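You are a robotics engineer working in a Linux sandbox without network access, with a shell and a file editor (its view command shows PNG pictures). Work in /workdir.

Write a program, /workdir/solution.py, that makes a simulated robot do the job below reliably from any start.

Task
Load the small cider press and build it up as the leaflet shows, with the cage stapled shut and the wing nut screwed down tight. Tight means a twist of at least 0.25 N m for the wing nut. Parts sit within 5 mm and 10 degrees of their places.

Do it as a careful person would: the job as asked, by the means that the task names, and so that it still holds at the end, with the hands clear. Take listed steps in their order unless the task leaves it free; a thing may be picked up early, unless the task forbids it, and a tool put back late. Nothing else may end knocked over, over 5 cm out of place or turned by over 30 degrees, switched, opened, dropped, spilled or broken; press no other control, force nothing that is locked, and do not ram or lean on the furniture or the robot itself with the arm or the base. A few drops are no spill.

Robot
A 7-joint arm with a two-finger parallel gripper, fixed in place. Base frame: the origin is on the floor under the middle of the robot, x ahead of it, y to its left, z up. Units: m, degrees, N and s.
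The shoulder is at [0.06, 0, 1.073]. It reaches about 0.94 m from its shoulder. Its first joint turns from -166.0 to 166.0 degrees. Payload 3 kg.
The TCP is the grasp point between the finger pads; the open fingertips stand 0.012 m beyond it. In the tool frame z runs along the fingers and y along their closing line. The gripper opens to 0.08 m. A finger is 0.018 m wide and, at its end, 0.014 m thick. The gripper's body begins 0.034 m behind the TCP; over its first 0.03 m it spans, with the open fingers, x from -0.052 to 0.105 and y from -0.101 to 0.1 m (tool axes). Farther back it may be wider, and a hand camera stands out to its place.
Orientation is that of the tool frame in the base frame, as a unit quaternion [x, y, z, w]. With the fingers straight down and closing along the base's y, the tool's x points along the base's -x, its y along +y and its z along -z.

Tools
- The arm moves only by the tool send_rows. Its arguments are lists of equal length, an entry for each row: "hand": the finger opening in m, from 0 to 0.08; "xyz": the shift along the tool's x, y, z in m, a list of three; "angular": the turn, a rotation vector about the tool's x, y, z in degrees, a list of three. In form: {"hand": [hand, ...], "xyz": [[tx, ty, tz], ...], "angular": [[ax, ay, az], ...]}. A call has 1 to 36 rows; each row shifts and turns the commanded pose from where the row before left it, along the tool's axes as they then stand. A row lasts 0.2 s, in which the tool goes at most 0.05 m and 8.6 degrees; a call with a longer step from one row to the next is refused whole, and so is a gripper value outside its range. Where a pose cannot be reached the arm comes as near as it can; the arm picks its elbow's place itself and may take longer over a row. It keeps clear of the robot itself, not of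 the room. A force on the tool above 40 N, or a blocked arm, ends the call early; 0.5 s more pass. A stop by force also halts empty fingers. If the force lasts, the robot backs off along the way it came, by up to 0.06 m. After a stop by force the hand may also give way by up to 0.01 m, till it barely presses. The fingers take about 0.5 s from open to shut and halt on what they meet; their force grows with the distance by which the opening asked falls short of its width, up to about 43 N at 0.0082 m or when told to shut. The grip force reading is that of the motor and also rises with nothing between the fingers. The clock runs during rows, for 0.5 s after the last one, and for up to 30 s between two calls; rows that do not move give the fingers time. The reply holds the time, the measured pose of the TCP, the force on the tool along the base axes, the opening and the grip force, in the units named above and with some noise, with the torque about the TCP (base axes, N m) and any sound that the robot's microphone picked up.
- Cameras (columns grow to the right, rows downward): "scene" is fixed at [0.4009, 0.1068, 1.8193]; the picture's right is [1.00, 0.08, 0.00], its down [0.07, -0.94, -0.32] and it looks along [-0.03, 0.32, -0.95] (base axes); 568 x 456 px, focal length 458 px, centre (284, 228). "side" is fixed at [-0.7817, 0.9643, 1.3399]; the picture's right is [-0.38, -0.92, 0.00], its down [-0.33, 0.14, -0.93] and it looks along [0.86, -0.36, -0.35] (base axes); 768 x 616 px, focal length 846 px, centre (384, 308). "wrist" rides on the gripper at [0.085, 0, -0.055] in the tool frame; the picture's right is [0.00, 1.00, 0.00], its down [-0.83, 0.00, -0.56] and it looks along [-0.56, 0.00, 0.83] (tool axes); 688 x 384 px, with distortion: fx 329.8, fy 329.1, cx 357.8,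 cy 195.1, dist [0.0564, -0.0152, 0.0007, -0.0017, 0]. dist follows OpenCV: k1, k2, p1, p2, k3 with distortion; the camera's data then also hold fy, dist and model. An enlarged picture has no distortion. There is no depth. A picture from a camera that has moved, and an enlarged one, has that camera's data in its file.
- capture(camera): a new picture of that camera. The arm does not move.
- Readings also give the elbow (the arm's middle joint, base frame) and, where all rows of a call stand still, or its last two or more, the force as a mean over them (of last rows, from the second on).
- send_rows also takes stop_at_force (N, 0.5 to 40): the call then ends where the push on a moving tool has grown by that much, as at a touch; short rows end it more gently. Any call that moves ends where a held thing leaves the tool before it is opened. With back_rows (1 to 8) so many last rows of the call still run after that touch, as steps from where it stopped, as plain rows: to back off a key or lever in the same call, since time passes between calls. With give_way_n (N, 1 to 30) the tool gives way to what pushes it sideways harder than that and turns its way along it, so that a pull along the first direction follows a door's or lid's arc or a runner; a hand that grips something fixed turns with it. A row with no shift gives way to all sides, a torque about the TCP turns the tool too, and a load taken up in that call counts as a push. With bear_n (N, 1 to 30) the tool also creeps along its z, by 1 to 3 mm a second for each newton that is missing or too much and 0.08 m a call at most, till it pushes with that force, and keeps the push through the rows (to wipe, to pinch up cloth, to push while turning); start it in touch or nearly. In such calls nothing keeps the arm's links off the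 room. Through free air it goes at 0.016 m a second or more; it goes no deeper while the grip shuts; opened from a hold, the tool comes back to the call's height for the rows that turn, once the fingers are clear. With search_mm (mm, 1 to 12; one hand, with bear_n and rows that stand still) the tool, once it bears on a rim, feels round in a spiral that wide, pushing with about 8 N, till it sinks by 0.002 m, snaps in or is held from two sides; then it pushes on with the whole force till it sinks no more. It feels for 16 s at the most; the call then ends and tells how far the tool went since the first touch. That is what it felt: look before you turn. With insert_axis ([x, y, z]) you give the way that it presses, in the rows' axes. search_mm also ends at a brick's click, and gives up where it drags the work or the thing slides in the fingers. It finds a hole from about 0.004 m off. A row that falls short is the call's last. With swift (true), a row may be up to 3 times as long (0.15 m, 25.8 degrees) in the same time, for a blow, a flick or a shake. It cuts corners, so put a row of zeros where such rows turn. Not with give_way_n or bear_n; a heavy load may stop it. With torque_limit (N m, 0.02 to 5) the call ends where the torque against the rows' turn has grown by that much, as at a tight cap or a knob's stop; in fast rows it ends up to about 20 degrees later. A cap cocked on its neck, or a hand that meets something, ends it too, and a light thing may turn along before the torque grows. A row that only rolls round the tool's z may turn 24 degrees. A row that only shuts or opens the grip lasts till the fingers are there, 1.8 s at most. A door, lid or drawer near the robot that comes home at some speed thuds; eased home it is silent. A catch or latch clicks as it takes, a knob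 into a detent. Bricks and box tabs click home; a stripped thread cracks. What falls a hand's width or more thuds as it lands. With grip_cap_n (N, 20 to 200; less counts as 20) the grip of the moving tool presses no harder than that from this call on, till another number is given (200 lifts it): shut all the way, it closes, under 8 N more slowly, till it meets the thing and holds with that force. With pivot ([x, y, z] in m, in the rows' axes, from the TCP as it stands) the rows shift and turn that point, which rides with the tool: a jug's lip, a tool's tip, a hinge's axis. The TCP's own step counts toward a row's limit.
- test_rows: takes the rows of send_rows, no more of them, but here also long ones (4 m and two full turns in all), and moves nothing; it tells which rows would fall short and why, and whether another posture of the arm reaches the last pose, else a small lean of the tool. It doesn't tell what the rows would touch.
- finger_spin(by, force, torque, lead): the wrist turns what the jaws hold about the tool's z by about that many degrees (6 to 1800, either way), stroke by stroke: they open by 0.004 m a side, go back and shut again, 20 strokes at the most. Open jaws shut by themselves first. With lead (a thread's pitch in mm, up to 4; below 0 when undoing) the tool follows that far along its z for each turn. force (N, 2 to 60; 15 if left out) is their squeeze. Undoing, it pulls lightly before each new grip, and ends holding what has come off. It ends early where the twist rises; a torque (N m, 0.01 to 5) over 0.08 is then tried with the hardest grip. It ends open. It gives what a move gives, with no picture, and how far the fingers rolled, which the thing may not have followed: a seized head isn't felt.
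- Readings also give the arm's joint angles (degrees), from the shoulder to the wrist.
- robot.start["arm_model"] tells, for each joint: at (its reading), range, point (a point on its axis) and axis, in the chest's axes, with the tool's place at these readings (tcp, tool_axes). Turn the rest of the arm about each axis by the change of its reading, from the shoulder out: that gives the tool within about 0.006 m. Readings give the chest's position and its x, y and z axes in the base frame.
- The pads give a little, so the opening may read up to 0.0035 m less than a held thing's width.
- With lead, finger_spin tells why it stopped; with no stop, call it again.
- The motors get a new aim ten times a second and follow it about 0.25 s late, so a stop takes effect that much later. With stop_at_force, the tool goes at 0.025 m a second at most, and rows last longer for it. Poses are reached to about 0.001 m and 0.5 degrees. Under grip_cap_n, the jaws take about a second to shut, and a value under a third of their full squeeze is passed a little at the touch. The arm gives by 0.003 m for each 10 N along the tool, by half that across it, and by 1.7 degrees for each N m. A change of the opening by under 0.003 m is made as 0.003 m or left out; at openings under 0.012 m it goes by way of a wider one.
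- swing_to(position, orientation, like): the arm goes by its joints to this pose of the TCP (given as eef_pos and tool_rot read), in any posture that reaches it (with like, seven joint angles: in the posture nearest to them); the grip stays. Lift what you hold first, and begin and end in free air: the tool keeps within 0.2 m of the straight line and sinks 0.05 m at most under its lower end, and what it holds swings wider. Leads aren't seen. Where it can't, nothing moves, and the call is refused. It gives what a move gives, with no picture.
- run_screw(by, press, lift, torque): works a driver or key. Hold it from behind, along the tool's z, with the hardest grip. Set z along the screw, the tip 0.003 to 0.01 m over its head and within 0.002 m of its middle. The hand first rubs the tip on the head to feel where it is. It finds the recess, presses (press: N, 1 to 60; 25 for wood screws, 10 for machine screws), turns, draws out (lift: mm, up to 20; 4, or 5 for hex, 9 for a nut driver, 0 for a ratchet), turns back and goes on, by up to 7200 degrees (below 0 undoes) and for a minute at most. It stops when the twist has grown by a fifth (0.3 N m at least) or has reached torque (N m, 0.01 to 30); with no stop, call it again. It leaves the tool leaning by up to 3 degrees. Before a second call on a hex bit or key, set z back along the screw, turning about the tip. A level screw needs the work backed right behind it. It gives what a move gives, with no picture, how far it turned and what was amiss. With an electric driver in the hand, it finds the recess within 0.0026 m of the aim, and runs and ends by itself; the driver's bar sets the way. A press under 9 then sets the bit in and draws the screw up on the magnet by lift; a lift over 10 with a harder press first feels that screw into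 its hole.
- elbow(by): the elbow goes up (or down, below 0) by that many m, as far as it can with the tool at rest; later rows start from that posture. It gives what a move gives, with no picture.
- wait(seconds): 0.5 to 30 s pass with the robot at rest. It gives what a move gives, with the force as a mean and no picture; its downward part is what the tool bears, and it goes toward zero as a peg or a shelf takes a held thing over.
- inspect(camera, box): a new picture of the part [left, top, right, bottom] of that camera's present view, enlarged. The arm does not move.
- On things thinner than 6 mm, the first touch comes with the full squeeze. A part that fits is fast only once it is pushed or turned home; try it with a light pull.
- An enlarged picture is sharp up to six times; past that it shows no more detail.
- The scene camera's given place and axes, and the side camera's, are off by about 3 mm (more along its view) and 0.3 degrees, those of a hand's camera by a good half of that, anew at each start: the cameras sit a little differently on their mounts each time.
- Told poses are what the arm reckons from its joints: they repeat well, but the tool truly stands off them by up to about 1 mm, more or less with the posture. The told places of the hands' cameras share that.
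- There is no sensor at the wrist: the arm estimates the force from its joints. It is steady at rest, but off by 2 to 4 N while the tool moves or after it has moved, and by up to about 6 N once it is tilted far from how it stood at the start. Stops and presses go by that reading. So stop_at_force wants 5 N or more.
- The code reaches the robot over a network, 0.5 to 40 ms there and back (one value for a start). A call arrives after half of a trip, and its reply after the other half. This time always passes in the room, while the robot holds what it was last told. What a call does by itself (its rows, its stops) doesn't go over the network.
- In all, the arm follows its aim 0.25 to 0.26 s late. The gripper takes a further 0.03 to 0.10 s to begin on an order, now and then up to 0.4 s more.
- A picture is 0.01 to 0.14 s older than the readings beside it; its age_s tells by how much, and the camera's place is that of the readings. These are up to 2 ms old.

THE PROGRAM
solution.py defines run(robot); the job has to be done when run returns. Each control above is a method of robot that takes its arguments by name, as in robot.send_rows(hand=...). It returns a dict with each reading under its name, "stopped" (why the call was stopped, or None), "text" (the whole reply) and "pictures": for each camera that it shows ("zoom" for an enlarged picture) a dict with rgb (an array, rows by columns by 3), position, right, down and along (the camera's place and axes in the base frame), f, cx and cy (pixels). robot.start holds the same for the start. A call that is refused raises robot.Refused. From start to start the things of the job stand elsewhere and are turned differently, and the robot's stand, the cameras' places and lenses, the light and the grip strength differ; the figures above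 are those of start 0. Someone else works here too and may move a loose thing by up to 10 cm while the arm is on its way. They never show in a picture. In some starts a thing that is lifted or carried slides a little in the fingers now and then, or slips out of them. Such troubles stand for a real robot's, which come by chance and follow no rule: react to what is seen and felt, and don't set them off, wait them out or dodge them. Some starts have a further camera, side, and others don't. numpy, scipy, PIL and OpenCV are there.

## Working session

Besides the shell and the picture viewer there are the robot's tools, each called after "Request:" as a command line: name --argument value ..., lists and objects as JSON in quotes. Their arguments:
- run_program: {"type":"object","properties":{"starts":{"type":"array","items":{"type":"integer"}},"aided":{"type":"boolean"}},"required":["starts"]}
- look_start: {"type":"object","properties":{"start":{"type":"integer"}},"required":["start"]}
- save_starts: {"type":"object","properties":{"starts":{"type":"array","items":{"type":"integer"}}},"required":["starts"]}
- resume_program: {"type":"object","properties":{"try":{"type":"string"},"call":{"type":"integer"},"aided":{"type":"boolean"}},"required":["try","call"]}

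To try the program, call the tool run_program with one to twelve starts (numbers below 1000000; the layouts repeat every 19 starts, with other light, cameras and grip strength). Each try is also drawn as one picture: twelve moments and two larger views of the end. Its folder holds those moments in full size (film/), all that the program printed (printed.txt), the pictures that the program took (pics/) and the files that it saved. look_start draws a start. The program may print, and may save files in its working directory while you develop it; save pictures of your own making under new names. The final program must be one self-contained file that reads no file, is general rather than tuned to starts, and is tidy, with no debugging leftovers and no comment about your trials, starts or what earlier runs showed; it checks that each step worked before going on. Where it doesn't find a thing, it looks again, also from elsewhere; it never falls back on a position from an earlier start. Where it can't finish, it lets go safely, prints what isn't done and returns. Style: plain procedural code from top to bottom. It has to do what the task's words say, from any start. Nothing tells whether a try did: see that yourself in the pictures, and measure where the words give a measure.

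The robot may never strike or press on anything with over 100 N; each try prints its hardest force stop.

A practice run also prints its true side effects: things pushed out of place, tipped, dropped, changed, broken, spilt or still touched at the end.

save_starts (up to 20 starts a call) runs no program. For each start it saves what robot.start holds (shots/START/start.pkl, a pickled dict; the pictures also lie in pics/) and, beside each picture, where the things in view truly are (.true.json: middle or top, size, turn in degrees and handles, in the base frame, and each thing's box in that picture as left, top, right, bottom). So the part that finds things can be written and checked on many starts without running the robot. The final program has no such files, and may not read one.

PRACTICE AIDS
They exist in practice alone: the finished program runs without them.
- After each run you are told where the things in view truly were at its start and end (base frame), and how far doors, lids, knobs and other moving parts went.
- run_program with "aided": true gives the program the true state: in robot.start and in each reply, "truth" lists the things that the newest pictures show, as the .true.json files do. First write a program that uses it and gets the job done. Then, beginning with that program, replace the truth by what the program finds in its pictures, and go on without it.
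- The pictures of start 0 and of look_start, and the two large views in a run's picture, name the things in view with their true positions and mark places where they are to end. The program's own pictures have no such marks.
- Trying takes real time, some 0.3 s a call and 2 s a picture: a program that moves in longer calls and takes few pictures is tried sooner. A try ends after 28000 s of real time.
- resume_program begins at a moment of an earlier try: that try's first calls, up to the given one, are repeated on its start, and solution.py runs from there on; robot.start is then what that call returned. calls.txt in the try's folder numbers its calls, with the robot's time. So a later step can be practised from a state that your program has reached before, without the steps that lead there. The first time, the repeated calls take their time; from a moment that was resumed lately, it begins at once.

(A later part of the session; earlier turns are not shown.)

View /workdir/a.png

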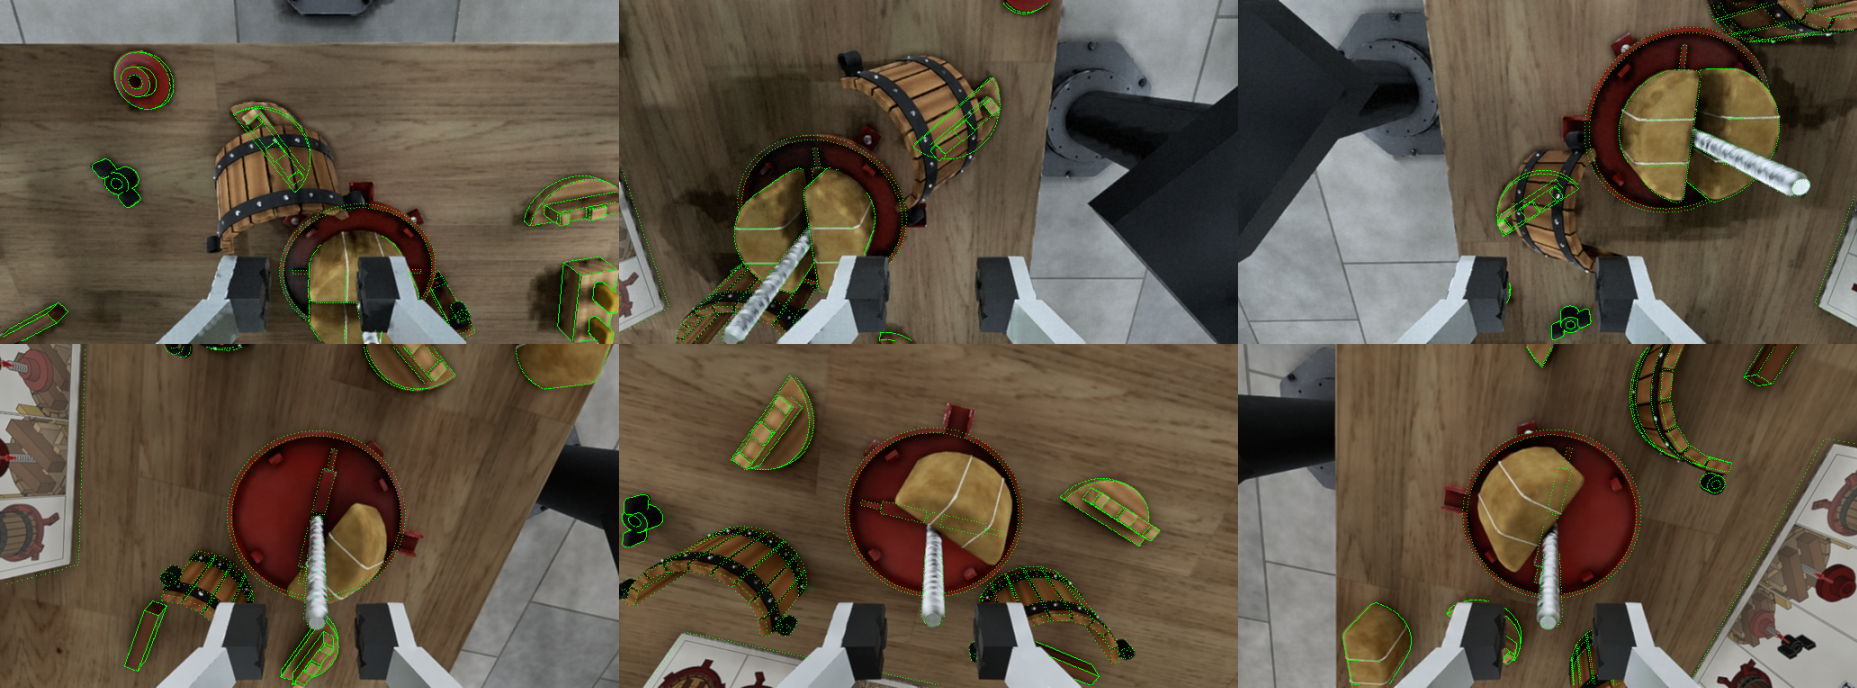

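```bash
cd /workdir && ls && wc -l src/*.py && cat mk.sh
```

```text
__pycache__
a.png
b.png
c.png
dev
dump.py
dump2.py
dump3.py
ex_lib.py
final_a.py
final_b.py
final_c.py
lg.sh
m0.png
m1.png
mc
mk.sh
mont.py
pics
rs.py
runs
sh.py
shots
solution.py
src
src_old1
src_old10
src_old11
src_old12
src_old2
src_old3
src_old4
src_old5
src_old6
src_old7
src_old8
src_old9
start0
tri.py
    19 src/a_head.py
   249 src/b_shapes.py
   374 src/c_arm.py
   219 src/d_vision.py
   217 src/e_find.py
   498 src/f_plan.py
   306 src/g_look.py
   319 src/h_handle.py
   110 src/i_run.py
  2311 total
#!/bin/sh
# mk.sh [extra dev files]: solution.py = src + trace + extras ; mk.sh final: src only
cd /workdir
if [ "$1" = final ]; then cat src/*.py > solution.py; else cat src/*.py dev/trace.py "$@" > solution.py; fi
python3 -m py_compile solution.py && wc -l solution.py
```

```bash
cd /workdir && ./mk.sh final && cat src/a_head.py src/b_shapes.py src/i_run.py
```

```text
2311 solution.py
"""Load a small cider press and build it up as its leaflet shows.

Every thing is modelled as a few convex solids. Their edges are fitted to the
pictures to find the parts, on the bench, in the hand and in the press, and the
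same solids give the clearances from which grasps and ways are chosen.
Shapes are written in mm; everything else is in m, N and degrees.
"""
from itertools import product

import cv2
import numpy as np
from numpy.linalg import inv as inverse
from scipy.sparse.csgraph import dijkstra
from scipy.spatial import ConvexHull
from scipy.spatial.transform import Rotation

MM = 0.001
BENCH = 0.74


# ---------------------------------------------------------------- poses

def shift(x=0.0, y=0.0, z=0.0):
    pose = np.eye(4)
    pose[:3, 3] = x, y, z
    return pose


def turn(x=0.0, y=0.0, z=0.0):
    """The pose of a rotation vector in degrees."""
    pose = np.eye(4)
    pose[:3, :3] = cv2.Rodrigues(np.radians([x, y, z]))[0]
    return pose


def raised(pose, height):
    return shift(z=height) @ pose


def apply(pose, points):
    return np.asarray(points) @ pose[:3, :3].T + pose[:3, 3]


def rotation_of(pose):
    return Rotation.from_matrix(pose[:3, :3]).as_rotvec(degrees=True)


def yaw_of(pose):
    return np.degrees(np.arctan2(pose[1, 0], pose[0, 0]))


def tilt_of(pose):
    return np.degrees(np.arccos(np.clip(pose[2, 2], -1, 1)))


def wrap(angle):
    return (angle + 180) % 360 - 180


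def apart(a, b):
    """Distance and angle between two poses."""
    return np.linalg.norm(a[:3, 3] - b[:3, 3]), np.linalg.norm(rotation_of(inverse(a) @ b))


def between(a, b, share):
    out = a @ turn(*(share * rotation_of(inverse(a) @ b)))
    out[:3, 3] = a[:3, 3] + share * (b[:3, 3] - a[:3, 3])
    return out


def unit(vectors):
    return vectors / (np.linalg.norm(vectors, axis=-1, keepdims=True) + 1e-12)


# ---------------------------------------------------------------- shapes

def circle(radius, x=0, y=0, corners=32):
    angles = np.arange(corners) * 2 * np.pi / corners
    return np.c_[x + radius * np.cos(angles), y + radius * np.sin(angles)]


def rectangle(x0, x1, y0, y1):
    return np.array([[x0, y0], [x1, y0], [x1, y1], [x0, y1]], float)


def half_moon(radius, flat):
    first = np.arcsin(flat / radius)
    angles = np.linspace(first, np.pi - first, 17)
    return radius * np.c_[np.cos(angles), np.sin(angles)]


def spun(outline, angle):
    return outline @ turn(z=angle)[:2, :2].T


def level(outline, z):
    return np.c_[outline, np.full(len(outline), z)]


def prism(outline, z0, z1):
    return np.vstack([level(outline, z0), level(outline, z1)])


def box(x0, x1, y0, y1, z0, z1):
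    return prism(rectangle(x0, x1, y0, y1), z0, z1)


def loop(outline, z):
    """A closed line drawn on a level face."""
    return level(np.vstack([outline, outline[:1]]), z)


def make_shape(solids, lines=(), hoops=(), plain=(), step=1.5, crease=35):
    """Face planes and edge samples of the convex hulls of some point sets.

    An edge between faces that meet at less than the crease angle shows only
    as an outline. Lines are edges drawn on faces that look up, and hoops are
    edges drawn on faces that look away from the z axis. Plain solids show no edges.
    """
    edges, planes = [], []
    solids, shown = [*solids, *plain], len(solids)
    for number, points in enumerate(solids):
        hull = ConvexHull(points * MM)
        normals = hull.equations[:, :3]
        planes.append(np.unique(hull.equations.round(6), axis=0))
        for i, (corners, neighbours) in enumerate(zip(hull.simplices, hull.neighbors)):
            for k, j in enumerate(neighbours):
                bend = normals[i] @ normals[j]
                if i < j and bend < 0.99995 and number < shown:
                    a, b = hull.points[np.delete(corners, k)]
                    edges.append((a, b, normals[i], normals[j], bend < np.cos(np.radians(crease))))
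    up = np.array([0.0, 0.0, 1.0])
    for line in lines:
        edges += [(a * MM, b * MM, up, -up, True) for a, b in zip(line[:-1], line[1:])]
    for line in hoops:
        edges += [(a * MM, b * MM, *[unit((a + b) * [1, 1, 0])] * 2, True) for a, b in zip(line[:-1], line[1:])]
    a, b, left, right, sharp = map(np.array, zip(*edges))
    counts = np.maximum(1, np.round(np.linalg.norm(b - a, axis=1) / (step * MM))).astype(int)
    edge = np.repeat(np.arange(len(edges)), counts)
    share = np.concatenate([(np.arange(n) + 0.5) / n for n in counts])
    points = a[edge] + share[:, None] * (b - a)[edge]
    corners = np.vstack(solids) * MM
    cells = np.unique((points / (3 * MM)).round(), axis=0, return_index=True)[1]
    low, high = corners.min(0), corners.max(0)
    return dict(points=points, along=unit(b - a)[edge], left=left[edge], right=right[edge], sharp=sharp[edge],
                solids=[s * MM for s in solids], corners=corners, probes=np.vstack([corners, points[cells]]),
                planes=np.vstack(planes), first=np.cumsum([0] + [len(p) for p in planes[:-1]]),
                low=low, high=high, middle=(low + high) / 2, radius=np.linalg.norm(high - low) / 2)


def rounded(x0, x1, y0, y1, z0, z1, r):
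    """A box with its edges rounded off."""
    sets = [(r, r, 0), (r, 0, r), (0, r, r), (r, 0.3 * r, 0.3 * r), (0.3 * r, r, 0.3 * r), (0.3 * r, 0.3 * r, r)]
    return np.vstack([box(x0 + a, x1 - a, y0 + b, y1 - b, z0 + c, z1 - c) for a, b, c in sets])


def bundle_layer(inset, z):
    tips = np.array([[50.5 - inset, 8.9 + inset], [47 - inset, 8 + inset]])
    return level(np.vstack([half_moon(54 - inset, 12.5 + inset / 2), tips, tips * [-1, 1]]), z)


FLOOR, SPINDLE_TOP = 44, 201
SLAT_ANGLES = 19.2 * np.arange(-4, 5)
EYE_X, EYE_Y, EYE_TOP = 76, 10, 85
LEG_LENGTH = 21
UPRIGHT = (0, 0, -1)

SHAPES = {
    'press': make_shape(
        [np.vstack([prism(circle(6.1, corners=24), 48, SPINDLE_TOP - 4), level(circle(4.1, corners=24), SPINDLE_TOP)])],
        [loop(circle(radius, corners=48), 53) for radius in (86, 81.85)]
        + [loop(spun(rectangle(*r), a), 48) for r in ((8, 52.1, -6.5, 6.5), (52.1, 72.1, -2.5, 2.5)) for a in (0, 180)],
        plain=[prism(circle(85.9, corners=48), 36, 48), box(-12, 12, -106, -80, 36, 53)]
        + [prism(spun(rectangle(81, 84.3, -17, 17), a), 48, 52.9) for a in np.arange(0, 360, 22.5)]
        + [np.vstack([level(spun(rectangle(66, 96, -10, 10), a), 0), level(spun(rectangle(66, 78, -10, 10), a), 36)]) for a in (-30, 90, 210)]),
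    'leaflet': make_shape([np.array([[x, y, z] for x in (-209, 209) for y, z in ((0, 0), (0, 4), (135, 270), (190, 0))], float)],
                          step=4),
    'bundle': make_shape(
        [np.vstack([bundle_layer(*layer) for layer in ((5, 0), (1.5, 1.5), (0, 5), (0, 57), (1.5, 60.5), (5, 62))])],
        [level(np.array([[x, 12], [x, 47]]), 62) for x in (-18, 18)], crease=60),
    'cage': make_shape(
        [prism(spun(np.array([[-8.9, 57], [8.9, 57], [9.7, 64.3], [-9.7, 64.3]]), a), 0, 92) for a in SLAT_ANGLES]
        + [prism(circle(7.2, x, EYE_Y, 20), 72.3, EYE_TOP) for x in (-EYE_X, EYE_X)],
        [loop(circle(3.6, x, EYE_Y, 16), EYE_TOP) for x in (-EYE_X, EYE_X)],
        [level(half_moon(65.5, 5), z) for z in (11.5, 24.5, 72.5)]),
    'staple': make_shape(
        [rounded(-5, 5, -14, 14, 0, 24, 2.5)]
        + [np.vstack([prism(circle(2.4, 0, y, 12), 4 - LEG_LENGTH, 0), level(circle(0.7, 0, y, 12), -LEG_LENGTH)])
           for y in (-EYE_Y, EYE_Y)], step=0.8, crease=60),
    'holder': make_shape([box(-22, 22, -55, 55, 0, 26)]),
    'board': make_shape(
        [prism(half_moon(55, 7), 0, 12), box(-39, 39, 18, 32, 12, 32)]
        + [box(x0, x1, 18, 32, 32, 36.5) for x0, x1 in ((-39, -30.3), (-8, 8), (30.3, 39))]),
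    'block': make_shape([box(-9, 9, -48, 48, 0, 20)]),
    'plate': make_shape([prism(circle(28), 0, 8), prism(circle(14), 8, 21)], [loop(circle(6.7), 21)], step=1),
    'nut': make_shape([prism(circle(13), 0, 20), rounded(11, 29, -4, 4, 7.5, 30, 3), rounded(-29, -11, -4, 4, 7.5, 30, 3)],
                      [loop(circle(6.3), 20)], step=1, crease=60),
}

# The gripper in the tool frame: body, the box and the camera on it, and the last link. A finger is given at no opening.
HAND = make_shape([
    np.vstack([box(-15.5, 15.5, -92, 92, -35, -34), box(-18, 18, -101, 101, -102, -42), prism(circle(32, corners=12), -110, -92)]),
    box(-52, -29, -16, 16, -81, -44),
    np.array([[x, y, z] for x, z in ((95, -48), (109, -67), (89, -84), (74, -65)) for y in (-14, 14)], float),
    np.array([[x, y, z] for x, z in ((30, -92), (32, -101), (82, -79), (78, -69)) for y in (-6, 6)], float),
    prism(circle(45, corners=12), -220, -110), prism(spun(rectangle(0, 94, -30, 30), -45), -148, -110)], step=3)
FINGER = make_shape([
    np.vstack([box(-9, 9, 0, 14.5, -5.5, 9.7), box(-6.7, 6.7, 0, 14.5, 0, 12)]),
    np.vstack([box(-9, 9, 7, 14.5, -6, -5.5), box(-10.3, 10.3, 10, 25.5, -34, -22)])])


def fingers(tool, opening):
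    return [(FINGER, tool @ turn(z=angle) @ shift(y=opening / 2)) for angle in (0, 180)]


def gripper(tool, opening):
    return [(HAND, tool)] + fingers(tool, opening)


def body(thing):
    return SHAPES[thing['kind']], thing['pose']


def middle_of(thing):
    return apply(thing['pose'], SHAPES[thing['kind']]['middle'])


def resting(kind, down):
    """The pose of a part that lies on the level 0, with its middle over the origin and a direction of its frame pointing down."""
    down, shape = unit(np.add(down, [1e-6, 0, 0])), SHAPES[kind]
    pose = turn(*unit(np.cross(down, [0, 0, -1])) * np.degrees(np.arccos(-down[2])))
    return shift(*-apply(pose, shape['middle'])[:2], -apply(pose, shape['corners'])[:, 2].min()) @ pose


def down_of(thing):
    return -thing['pose'][2, :3]


def fallen(thing):
    return bool(tilt_of(thing['pose']) > 30)


def gap_to_points(shape, points, most):
    """Distance of the nearest point from a shape, in the shape's frame; never more than most."""
    near = points[((points > shape['low'] - most) & (points < shape['high'] + most)).all(1)]
    if not len(near):
        return most
    heights = near @ shape['planes'][:, :3].T + shape['planes'][:, 3]
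    return min(most, np.maximum.reduceat(heights, shape['first'], axis=1).min())


def clearance(movers, obstacles, most=0.02):
    """The least gap between two lists of (shape, pose); below 0 where they overlap."""
    for shape, pose in movers:
        centre = apply(pose, shape['middle'])
        for other, other_pose in obstacles:
            reach = max(most, 0.001)
            if np.linalg.norm(centre - apply(other_pose, other['middle'])) < shape['radius'] + other['radius'] + reach:
                relative = inverse(other_pose) @ pose
                most = min(most, gap_to_points(other, apply(relative, shape['probes']), reach),
                           gap_to_points(shape, apply(inverse(relative), other['probes']), reach))
    return most


def lowest(bodies):
    """Height of the lowest corner above the bench."""
    return min(apply(pose, shape['corners'])[:, 2].min() for shape, pose in bodies) - BENCH



# ---------------------------------------------------------------- the job

def shift_part(w, pick, spot=None):
    """Pick a part up and put it into the press, or at a spot on the bench if one is given or the press won't take it."""
    thing, origin = pick['thing'], shift(*pick['aside']) @ pick['thing']['pose']
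    if not pick_up(w, pick) or (spot is None and put_in_press(w)):
        return
    thing['moves'] = thing.get('moves', 0) + 1
    if spot is None or not put_on_bench(w, spot):
        set_down(w, origin)


def move_aside(w, thing, most=np.inf):
    """Move a part to where it is better taken from, if there is a pick that costs no more than most. Returns whether there is."""
    for _ in range(4):
        pick = best_pick(w, thing, 1.5)
        if not pick or pick['cost'] > most:
            break
        spot = spot_on_bench(w, thing, pick['grasp'])
        if spot is not None:
            shift_part(w, pick, spot)
            return True
        pick['grasp']['cost'] += 2
    return False


def free_part(w, thing):
    """Bring a part that cannot go straight into the press into the open, or else its neighbours away from it. Returns whether there is a way."""
    distances = [(np.linalg.norm(middle_of(other) - middle_of(thing)), other) for other in loose(w) if other is not thing and on_bench(w, other)]
    near = [other for distance, other in sorted(distances, key=lambda d: d[0]) if distance < 0.16 and other.get('moves', 0) < 2]
    return move_aside(w, thing) or slide_out(w, thing) or any(move_aside(w, other) for other in near)


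def next_step(w, kind):
    """Do one thing towards putting a part of this kind into the press. One that has fallen goes first, as it may be in the way."""
    for thing in loose(w, ORDER[3:]) if kind in ORDER[:2] else []:
        near = np.linalg.norm((middle_of(thing) - w['press']['pose'][:3, 3])[:2]) < 0.33
        if near and not best_pick(built_up_to(w, thing['kind']), thing, 8) and move_aside(w, thing):
            return
    things, places = [thing for thing in loose(w, [kind]) if thing.get('fell')] or loose(w, [kind]), free_places(w, kind)
    if kind == 'nut' and np.linalg.norm(middle_of(things[0]) - apply(places[0], SHAPES['nut']['middle'])) < 0.012:
        screw_down(w, things[0])
        return
    pick = plan_direct(w, things, places, TIPS if kind == 'staple' else TIPS[:1])
    if pick and kind != 'staple' and pick['cost'] > 3 and not pick['thing'].get('moves'):
        needless = pick['cost'] - min([cost for cost, _ in best_placings(w, pick['thing'], places)], default=np.inf)
        if needless > 2.5 and move_aside(w, pick['thing'], needless - 2):
            return
    if pick:
        shift_part(w, pick)
    else:
        things.sort(key=lambda thing: thing.get('moves', 0))
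        if not any(free_part(w, thing) for thing in things if kind != 'staple' or fallen(thing) or thing.get('fell')):
            w['doubts'] += 1
            require(w['doubts'] < 4, f'no {kind} can be reached')
            for thing in things:
                thing['lost'] = True


def fill_places(w, kind):
    for _ in range(30):
        if missing_kinds(w) or any(thing.get('lost') for thing in w['things']):
            look_round(w)
        if not free_places(w, kind):
            break
        require(kind not in missing_kinds(w), f'a {kind} is not to be found')
        next_step(w, kind)
    require(not free_places(w, kind), f'a {kind} is not in its place')


def build(w):
    """Put the parts in, kind by kind. The nut holds all but the staples, so those are looked at once more."""
    for kind in ORDER:
        fill_places(w, kind)
    for staple in [thing for thing in w['things'] if thing['kind'] == 'staple']:
        views = (look_from(w, middle_of(staple), yaw) for yaw in (180, 90, 270))
        staple['lost'] = not any(view and shows(w, view, staple, 0.18) for view in views)
    fill_places(w, 'staple')


def new_world(robot):
    start = robot.start
    w = dict(robot=robot, chain=arm_chain(start), lens=start['pictures'], things=[], grasps={}, tried=[], held=None, opening=0.08,
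             doubts=0, dropped=False, mount_error=dict(scene=np.eye(4), wrist=np.eye(4)))
    read_arm(w, start)
    w.update(aim=w['tool'], mount=inverse(w['tool']) @ camera_pose(start['pictures']['wrist']))
    return w


def stand_clear(w):
    """Set down what the hand may still hold, and take the hand up."""
    if holding(w):
        set_down(w)
    elif w['opening'] == 0:
        set_fingers(w, release_opening(w['width']))
    rise(w, max(0.01, BENCH + 0.3 - w['aim'][2, 3]))


def run(robot):
    w = new_world(robot)
    try:
        survey(w)
        build(w)
        print('The press is built up and the wing nut is tight.')
    except Exception as trouble:  # whatever ends the job, the hand is left empty and clear
        left = [kind for kind in ORDER if sum(thing['kind'] == kind and bool(thing.get('placed')) for thing in w['things']) < COUNTS[kind]]
        print(f"Not done: {trouble}. Still to be fitted: {', '.join(left)}.")
    stand_clear(w)
```

```bash
cd /workdir && cat src/g_look.py
```

```text
# ---------------------------------------------------------------- looking

LOOSE = ('plate', 'bundle', 'bundle', 'holder', 'board', 'board', 'cage', 'cage', 'block', 'block', 'nut', 'staple', 'staple')
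SITS_WITHIN = dict(bundle=(5.5, 6), cage=(3, 2), staple=(3.6, 8), board=(4.5, 6))  # mm and degrees; a bundle has yet to be pushed home


def require(done, what):
    if not done:
        raise RuntimeError(what)


def scene_aim(w):
    lens = w['lens']['scene']
    return lens['position'] + lens['along'] * (BENCH - lens['position'][2]) / lens['along'][2]


def park(w):
    """Take the arm out of the scene camera's view of the bench."""
    middle = bearing(w['chain'], scene_aim(w))[0]
    azimuth = middle - 100 * (1 if middle > 0 else -1)
    return travel(w, tool_pose(apply(shift(*w['chain']['points'][0]) @ turn(z=azimuth), [0.42, 0, 0.08]), azimuth + 180))


def look_at(w, point, distance, choices):
    """Aim the wrist camera at a point, by the first of some (yaw from the robot's line, lean) that it can reach."""
    for yaw, lean in choices:
        tool = tool_pose([0, 0, 0], bearing(w['chain'], point)[0] + yaw, lean)
        tool[:3, 3] = point - apply(tool @ w['mount'], [0, 0, distance])
        if posture(w['chain'], tool) is not None and clearance(gripper(tool, 0.08), obstacles_of(w)) > 0.017 and travel(w, tool):
            return True
    return False


def staples_in(holder):
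    return [holder @ shift(0, y * MM, 26 * MM) for y in (-28, 28)]


def measure_press(w):
    """Look at the press from three sides, to place it exactly and to learn how the wrist camera sits."""
    shape, press, views = SHAPES['press'], w['press']['pose'], []
    for yaw in (90, 180, 270):
        if look_at(w, apply(press, [0, 0, 0.08]), 0.33, [(yaw, 15), (yaw, 0), (yaw + 0.3 * (180 - yaw), 0)]):
            views.append(wrist_view(w, apply(press, shape['corners'])))
    require(len(views) > 1, 'the press cannot be looked at')
    press = match_edges(views[1], shape, [press], shifts_within(0.018, MM))[0]
    w['mount_error']['wrist'], press = calibrate(views, press)
    require(min(edge_support(view, shape, press) for view in views) > 0.5, 'the press is not where it was seen')
    correction = shift(*(press - w['press']['pose'])[:3, 3])
    told = camera_pose(w['lens']['scene'])
    w['mount_error']['scene'] = inverse(told) @ correction @ told
    for thing in w['things']:
        thing['pose'] = correction @ thing['pose']
    w['press']['pose'] = press


def bench_view(w):
    park(w)
    return scene_view(w, scene_aim(w) + level(circle(0.62), 0))


def survey(w):
    """Find the press, the leaflet and the parts."""
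    for yaw in (180, 90, 270):
        view = bench_view(w)
        press = find_press(view, w['chain'], scene_aim(w), 0.5)
        if press is None and look_at(w, scene_aim(w), 0.55, product([yaw], (15, 0, 30))):
            press = find_press(wrist_view(w), w['chain'], scene_aim(w), 0.5)
        if press is not None:
            break
    require(press is not None, 'the press is not to be seen')
    w.update(press=dict(kind='press', pose=press), edge=find_edge(view, press))
    w['things'] = [w['press'], dict(kind='leaflet', pose=find_leaflet(view, press)[1])]
    find_missing(w, view, press[:3, 3], 0.62, 0.3, False)
    w['bench'] = cv2.convexHull(np.float32(np.vstack([apply(pose, shape['corners']) for shape, pose in obstacles_of(w)])[:, :2]))
    measure_press(w)


def others_in_view(w, thing):
    """All that may hide a thing, with what the hand holds."""
    return obstacles_of(w, [thing]) + (carried(w, w['tool'])[3:] if thing is not w['held'] else [])


def perched(thing):
    """Whether a part has fallen and come to rest on other things."""
    return bool(thing.get('fell') and not thing.get('placed') and lowest([body(thing)]) > 0.004)


def search_perched(w, view, kind, centre, others):
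    """Where a part most likely rests on other things about a centre, at the press or away from it: (evidence, pose)."""
    at_press = np.linalg.norm((centre - w['press']['pose'][:3, 3])[:2]) < 0.09
    heights = [PLACES[kind][1] + above for above in (4, 26, -22) if PLACES[kind][1] + above > FLOOR] if at_press else [12]
    return max((search(view, kind, centre, 0.11, others, ASLANT + DOWNS[kind], height * MM) for height in heights), key=lambda f: f[0])


def refit(w, view, thing, reach=0.008):
    """Place a thing anew if the picture shows it near its last place. Returns how well it does, or 0.

    One that fell may lean on something or lie on top of it, which earlier pictures of it help to tell.
    """
    shape, others = SHAPES[thing['kind']], others_in_view(w, thing)
    centre, free = shift(*middle_of(thing)), unexplained(view, others, perched(thing))
    turned = [centre @ turn(z=angle) @ inverse(centre) @ thing['pose'] for angle in (-6, -3, 0, 3, 6)]
    poses = [thing['pose'], *match_edges(view, shape, turned, shifts_within(reach, max(MM, reach / 14)), free, 2)]
    poses = [fit(view, shape, pose, others) for pose in poses]
    marks = [(edge_support(view, shape, pose, others), pose) for pose in poses]
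    if thing.get('fell') and not thing.get('placed'):
        tilts = circle(11, corners=6) if max(mark for mark, _ in marks) < 0.75 else []
        for pose in poses + [centre @ turn(x, y) @ inverse(centre) @ pose for pose in (thing['pose'], poses[-1]) for x, y in tilts]:
            pose = fit_perched([view, *thing.get('views', [])], shape, pose, others)
            marks.append((edge_support(view, shape, pose, others) - 0.08 * (not perched(thing)), pose))
    mark, pose = max(marks, key=lambda f: f[0] - 0.15 * (apart(f[1], thing['pose'])[0] > 0.015))
    if mark < 0.45:
        return 0
    thing['pose'] = pose
    return mark


def shows(w, view, thing, least):
    """Whether a picture shows a thing, in shape and colour, close to where it is thought to be. It is placed anew if so."""
    return bool(refit(w, view, thing)) and evidence(view, thing['kind'], thing['pose'], others_in_view(w, thing)) > least


def find_near(w, view, thing):
    """Place a loose thing by a wrist picture, also if it has been moved. One that isn't in it is marked as lost.

    One that fell may lie otherwise than it seemed to from afar. How a block lies is left for the fingers to tell.
    """
    kind, last, others = thing['kind'], thing['pose'], others_in_view(w, thing)
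    centre, mark = middle_of(thing), refit(w, view, thing, 0.008 if in_press(w, thing) else 0.025)
    if kind == 'cage' and not fallen(thing):  # one that has moved is sought from farther off, since close by one slat looks like the next
        mark *= mark > (0.55 if thing.get('fell') or apart(last, thing['pose'])[0] < 0.005 else 0.7)
    elif mark < (0.8 if thing.get('fell') else 0.7) and (perched(thing) or on_bench(w, thing)):
        downs = ways_to_lie(kind) if thing.get('fell') and kind != 'block' else [down_of(thing)]
        found, pose = search_perched(w, view, kind, centre, others) if perched(thing) else search(view, kind, centre, 0.14, others, downs)
        if found > max(0.5, evidence(view, kind, thing['pose'], others) + 0.1):
            thing['pose'], mark = pose, found
    if kind == 'plate':
        thing['pose'] = thing['pose'] @ turn(z=-yaw_of(inverse(last) @ thing['pose']) * (abs(last[2, 2]) > 0.9))
    thing['lost'] = not mark or (mark < 0.8 and evidence(view, kind, thing['pose'], others) < 0.2)
    if thing['lost'] and kind == 'staple' and not (on_bench(w, thing) or in_press(w, thing)):
        for other in loose(w, ['holder', 'staple']):
            other['lost'] = True
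    return not thing['lost']


def missing_kinds(w):
    kinds = list(LOOSE)
    for thing in w['things']:
        if thing['kind'] in kinds:
            kinds.remove(thing['kind'])
    return kinds


def add_finds(w, things):
    w['things'] += [thing for thing in things if inside_edge(w, middle_of(thing)) > -0.015]


def find_missing(w, view, centre, reach, least=0.5, fallen_too=True):
    """Add the missing things that a picture shows, on the bench about a centre or in the staples' holder."""
    add_finds(w, find_parts(view, [kind for kind in missing_kinds(w) if kind != 'staple'], centre, reach, obstacles_of(w), least, fallen_too))
    for staple in [dict(kind='staple', pose=pose) for holder in loose(w, ['holder']) for pose in staples_in(holder['pose'])]:
        taken = any(np.linalg.norm(middle_of(other) - middle_of(staple)) < 0.012 for other in loose(w, ['staple']))
        if 'staple' in missing_kinds(w) and not taken and shows(w, view, staple, 0.35):
            w['things'].append(staple)
    if fallen_too and 'holder' not in missing_kinds(w):
        add_finds(w, find_parts(view, [kind for kind in missing_kinds(w) if kind == 'staple'], centre, reach, obstacles_of(w), least, True))


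def forget(w, things):
    w['things'] = [thing for thing in w['things'] if not any(thing is other for other in things)]


def look_from(w, point, yaw):
    """A wrist picture of a point from about one side, or None where the arm can't get there."""
    return wrist_view(w) if look_at(w, point, 0.3, product((yaw, yaw + 40, yaw - 40), (15, 0, -15))) else None


def confirm_finds(w, yaw):
    """Look from other sides at the things that were only faintly seen, and forget those that don't show again."""
    for thing in [thing for thing in w['things'] if thing.pop('doubtful', False)]:
        views = (look_from(w, middle_of(thing), yaw + angle) for angle in (90, -90))
        if not any(view and (refit(w, view, thing, 0.02) > 0.78 or shows(w, view, thing, 0.4)) for view in views):
            forget(w, [thing])


def look_over(w, point, yaw, least=0.5):
    """Look for the missing things about a point with the wrist camera, and return its picture. One that fell may have pushed its neighbours."""
    view = look_from(w, point, yaw) if missing_kinds(w) else None
    if view:
        near = [thing for thing in loose(w) if on_bench(w, thing) and np.linalg.norm(middle_of(thing) - point) < 0.1]
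        forget(w, [thing for thing in near if not refit(w, view, thing, 0.025)])
        find_missing(w, view, point, 0.2, least)
        confirm_finds(w, yaw)
    return view


def poses_on_top(w, views, kind, point):
    """The likely poses of a part in a free place of the press, and then those on top of other things about a point."""
    shape, others = SHAPES[kind], obstacles_of(w)
    for pose in [twin for place in free_places(w, kind) for twin in twins(kind, place)[:6 if kind == 'nut' else 1]]:
        pose = fit_motion(views, [(shape, pose)], pose, ON_BENCH, others, (4, 3, *SPREADS)) @ pose
        if max(evidence(view, kind, pose, others) for view in views) > 0.35:
            yield pose
    for view in views:
        mark, pose = search_perched(w, view, kind, point, others)
        if mark > 0.35:
            pose = fit_perched(views, shape, fit_perched(views, shape, pose, others), others)
            if has_room(view, shape, raised(pose, 0.003), others):
                yield pose


def look_on_top(w, kind, point, least):
    """Look from three sides for a part that may have landed in the press or on other things, and take what best suits all the pictures."""
    views, best = list(filter(None, (look_over(w, point, yaw) for yaw in (180, 90, 270) if kind in missing_kinds(w)))), None
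    for pose in poses_on_top(w, views, kind, point) if views and kind in missing_kinds(w) else []:
        mark = np.mean([edge_support(view, SHAPES[kind], pose, obstacles_of(w)) for view in views])
        if mark > least:
            least, best = mark, dict(kind=kind, pose=pose, fell=True, views=views)
        if mark > 0.8:
            break
    if best:
        best['placed'] = kind != 'nut' and any(sits_at(best, twin) for place in free_places(w, kind) for twin in twins(kind, place))
        w['things'].append(best)


def look_everywhere(w, yaw, least):
    """Look for the missing things with the scene camera, then all over the bench with the wrist camera. The leaflet may have been pushed."""
    if missing_kinds(w):
        view = bench_view(w)
        loose(w, ['leaflet'])[0]['pose'] = find_leaflet(view, w['press']['pose'])[1]
        find_missing(w, view, w['press']['pose'][:3, 3], 0.62, least)
        confirm_finds(w, yaw + 90)
    for x, y in product((0, 0.3, -0.3), (0, -0.2, 0.2)):
        look_over(w, apply(w['press']['pose'], [x, y, 0]), yaw, max(least, 0.4))


def look_round(w):
    """Look for what is lost or missing: where it was, all over the bench, on top of other things, and once more for a fainter likeness."""
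    lost = [thing for thing in w['things'] if thing.get('lost')]
    rise(w, max(0.01, BENCH + 0.16 - w['aim'][2, 3]))
    forget(w, lost)
    parts = [(thing, apply(w['press']['pose'], [0, 0, PLACES[thing['kind']][1] * MM])) for thing in lost if thing['kind'] in ORDER]
    for thing, top in parts:
        if in_press(w, thing):
            look_on_top(w, thing['kind'], top, 0.65)
    for yaw, thing in product((180, 270, 90), lost[:2]):
        look_over(w, middle_of(thing), yaw)
    look_everywhere(w, 180, 0.5)
    for thing, top in parts:
        look_on_top(w, thing['kind'], top, 0.55)
        look_on_top(w, thing['kind'], middle_of(thing), 0.55)
    look_everywhere(w, 90, 0.3)


def see_hold(w, view):
    """Find how the held part sits in the fingers. Returns whether the picture shows it there.

    Its distance from the camera is the least sure, so that is left as it was unless it has clearly changed, as when the part sinks.
    """
    held, tool = w['held'], view['tool']
    shape, last = SHAPES[held['kind']], tool @ held['in_hand']
    poses = [last]
    for _ in range(2):
        poses = [fit_motion([view], [(shape, pose)], tool, (5, 0.7, 5, 1.5, 8, 2)) @ pose for pose in poses]
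        mark, best = max(((edge_support(view, shape, pose), pose) for pose in poses), key=lambda f: f[0] - apart(f[1], last)[1] / 150)
        if mark > 0.7:
            break
        slides = shifts_within(0.012, 1.5 * MM)[:, [0, 2, 1]] @ tool[:3, :3].T
        poses = [best, *match_edges(view, shape, [tool @ turn(y=angle) @ held['in_hand'] for angle in range(-24, 25, 4)], slides, count=4),
                 *match_edges(view, shape, [last], slides)]
    if mark < 0.65 and held['grasp']['pinch']:
        turned = [tool @ turn(*angles) @ held['in_hand'] for angles in product((-10, 0, 10), repeat=3)]
        for pose in match_edges(view, shape, turned, shifts_within(0.012, 1.5 * MM) @ view['pose'][:3, :3].T, count=12):
            pose = fit_motion([view], [(shape, pose)], tool, (5, 5, 5, 10, 10, 10)) @ pose
            mark, best = max((mark, best), (edge_support(view, shape, pose) - 0.12, pose), key=lambda f: f[0])
    steady = fit_motion([view], [(shape, last)], tool @ turn(y=-50), (5, 0.7, 0.03, 1.5, 8, 2)) @ last
    sunk = apply(steady, shape['middle'])[2] - apply(best, shape['middle'])[2] > 0.002
    if apart(steady @ inverse(held['in_hand']), tool)[0] < 0.0018 and edge_support(view, shape, steady) > mark - (0.04 if sunk else 0.15):
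        best = steady
    if mark > 0.4:
        held['in_hand'] = inverse(tool) @ best
    return mark > 0.4


def see_press(w, view, kind=None):
    """Move the press, with all that is in it, to where this picture shows it: the arm's own error differs with its posture.

    Then the parts of a kind in it, if one is given, are placed one by one.
    """
    group = [thing for thing in w['things'] if thing is w['press'] or thing.get('placed')]
    motion = fit_motion([view], [body(thing) for thing in group], w['press']['pose'], (0.5, 0.5, 0.01, 0.01, 0.01, 0.01),
                        carried(w, w['tool'])[3:], (1.5, 1, 0.7, 0.5))
    for thing in group:
        thing['pose'] = motion @ thing['pose']
    for thing in group:
        if thing['kind'] == kind:
            thing['pose'] = fit(view, *body(thing), others_in_view(w, thing), (0.5, 0.5, 0.01, 0.01, 0.01, 0.5), (1.5, 1, 0.7, 0.5))


def sits_at(thing, place):
    middle = apply(place, SHAPES[thing['kind']]['middle'])
    turned = abs(wrap(yaw_of(thing['pose']) - yaw_of(place))) * (thing['kind'] != 'plate')
    most, angle = SITS_WITHIN.get(thing['kind'], (3.6, 6))
    return np.linalg.norm(middle_of(thing) - middle) < most * MM and max(turned, tilt_of(thing['pose'])) < angle
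```

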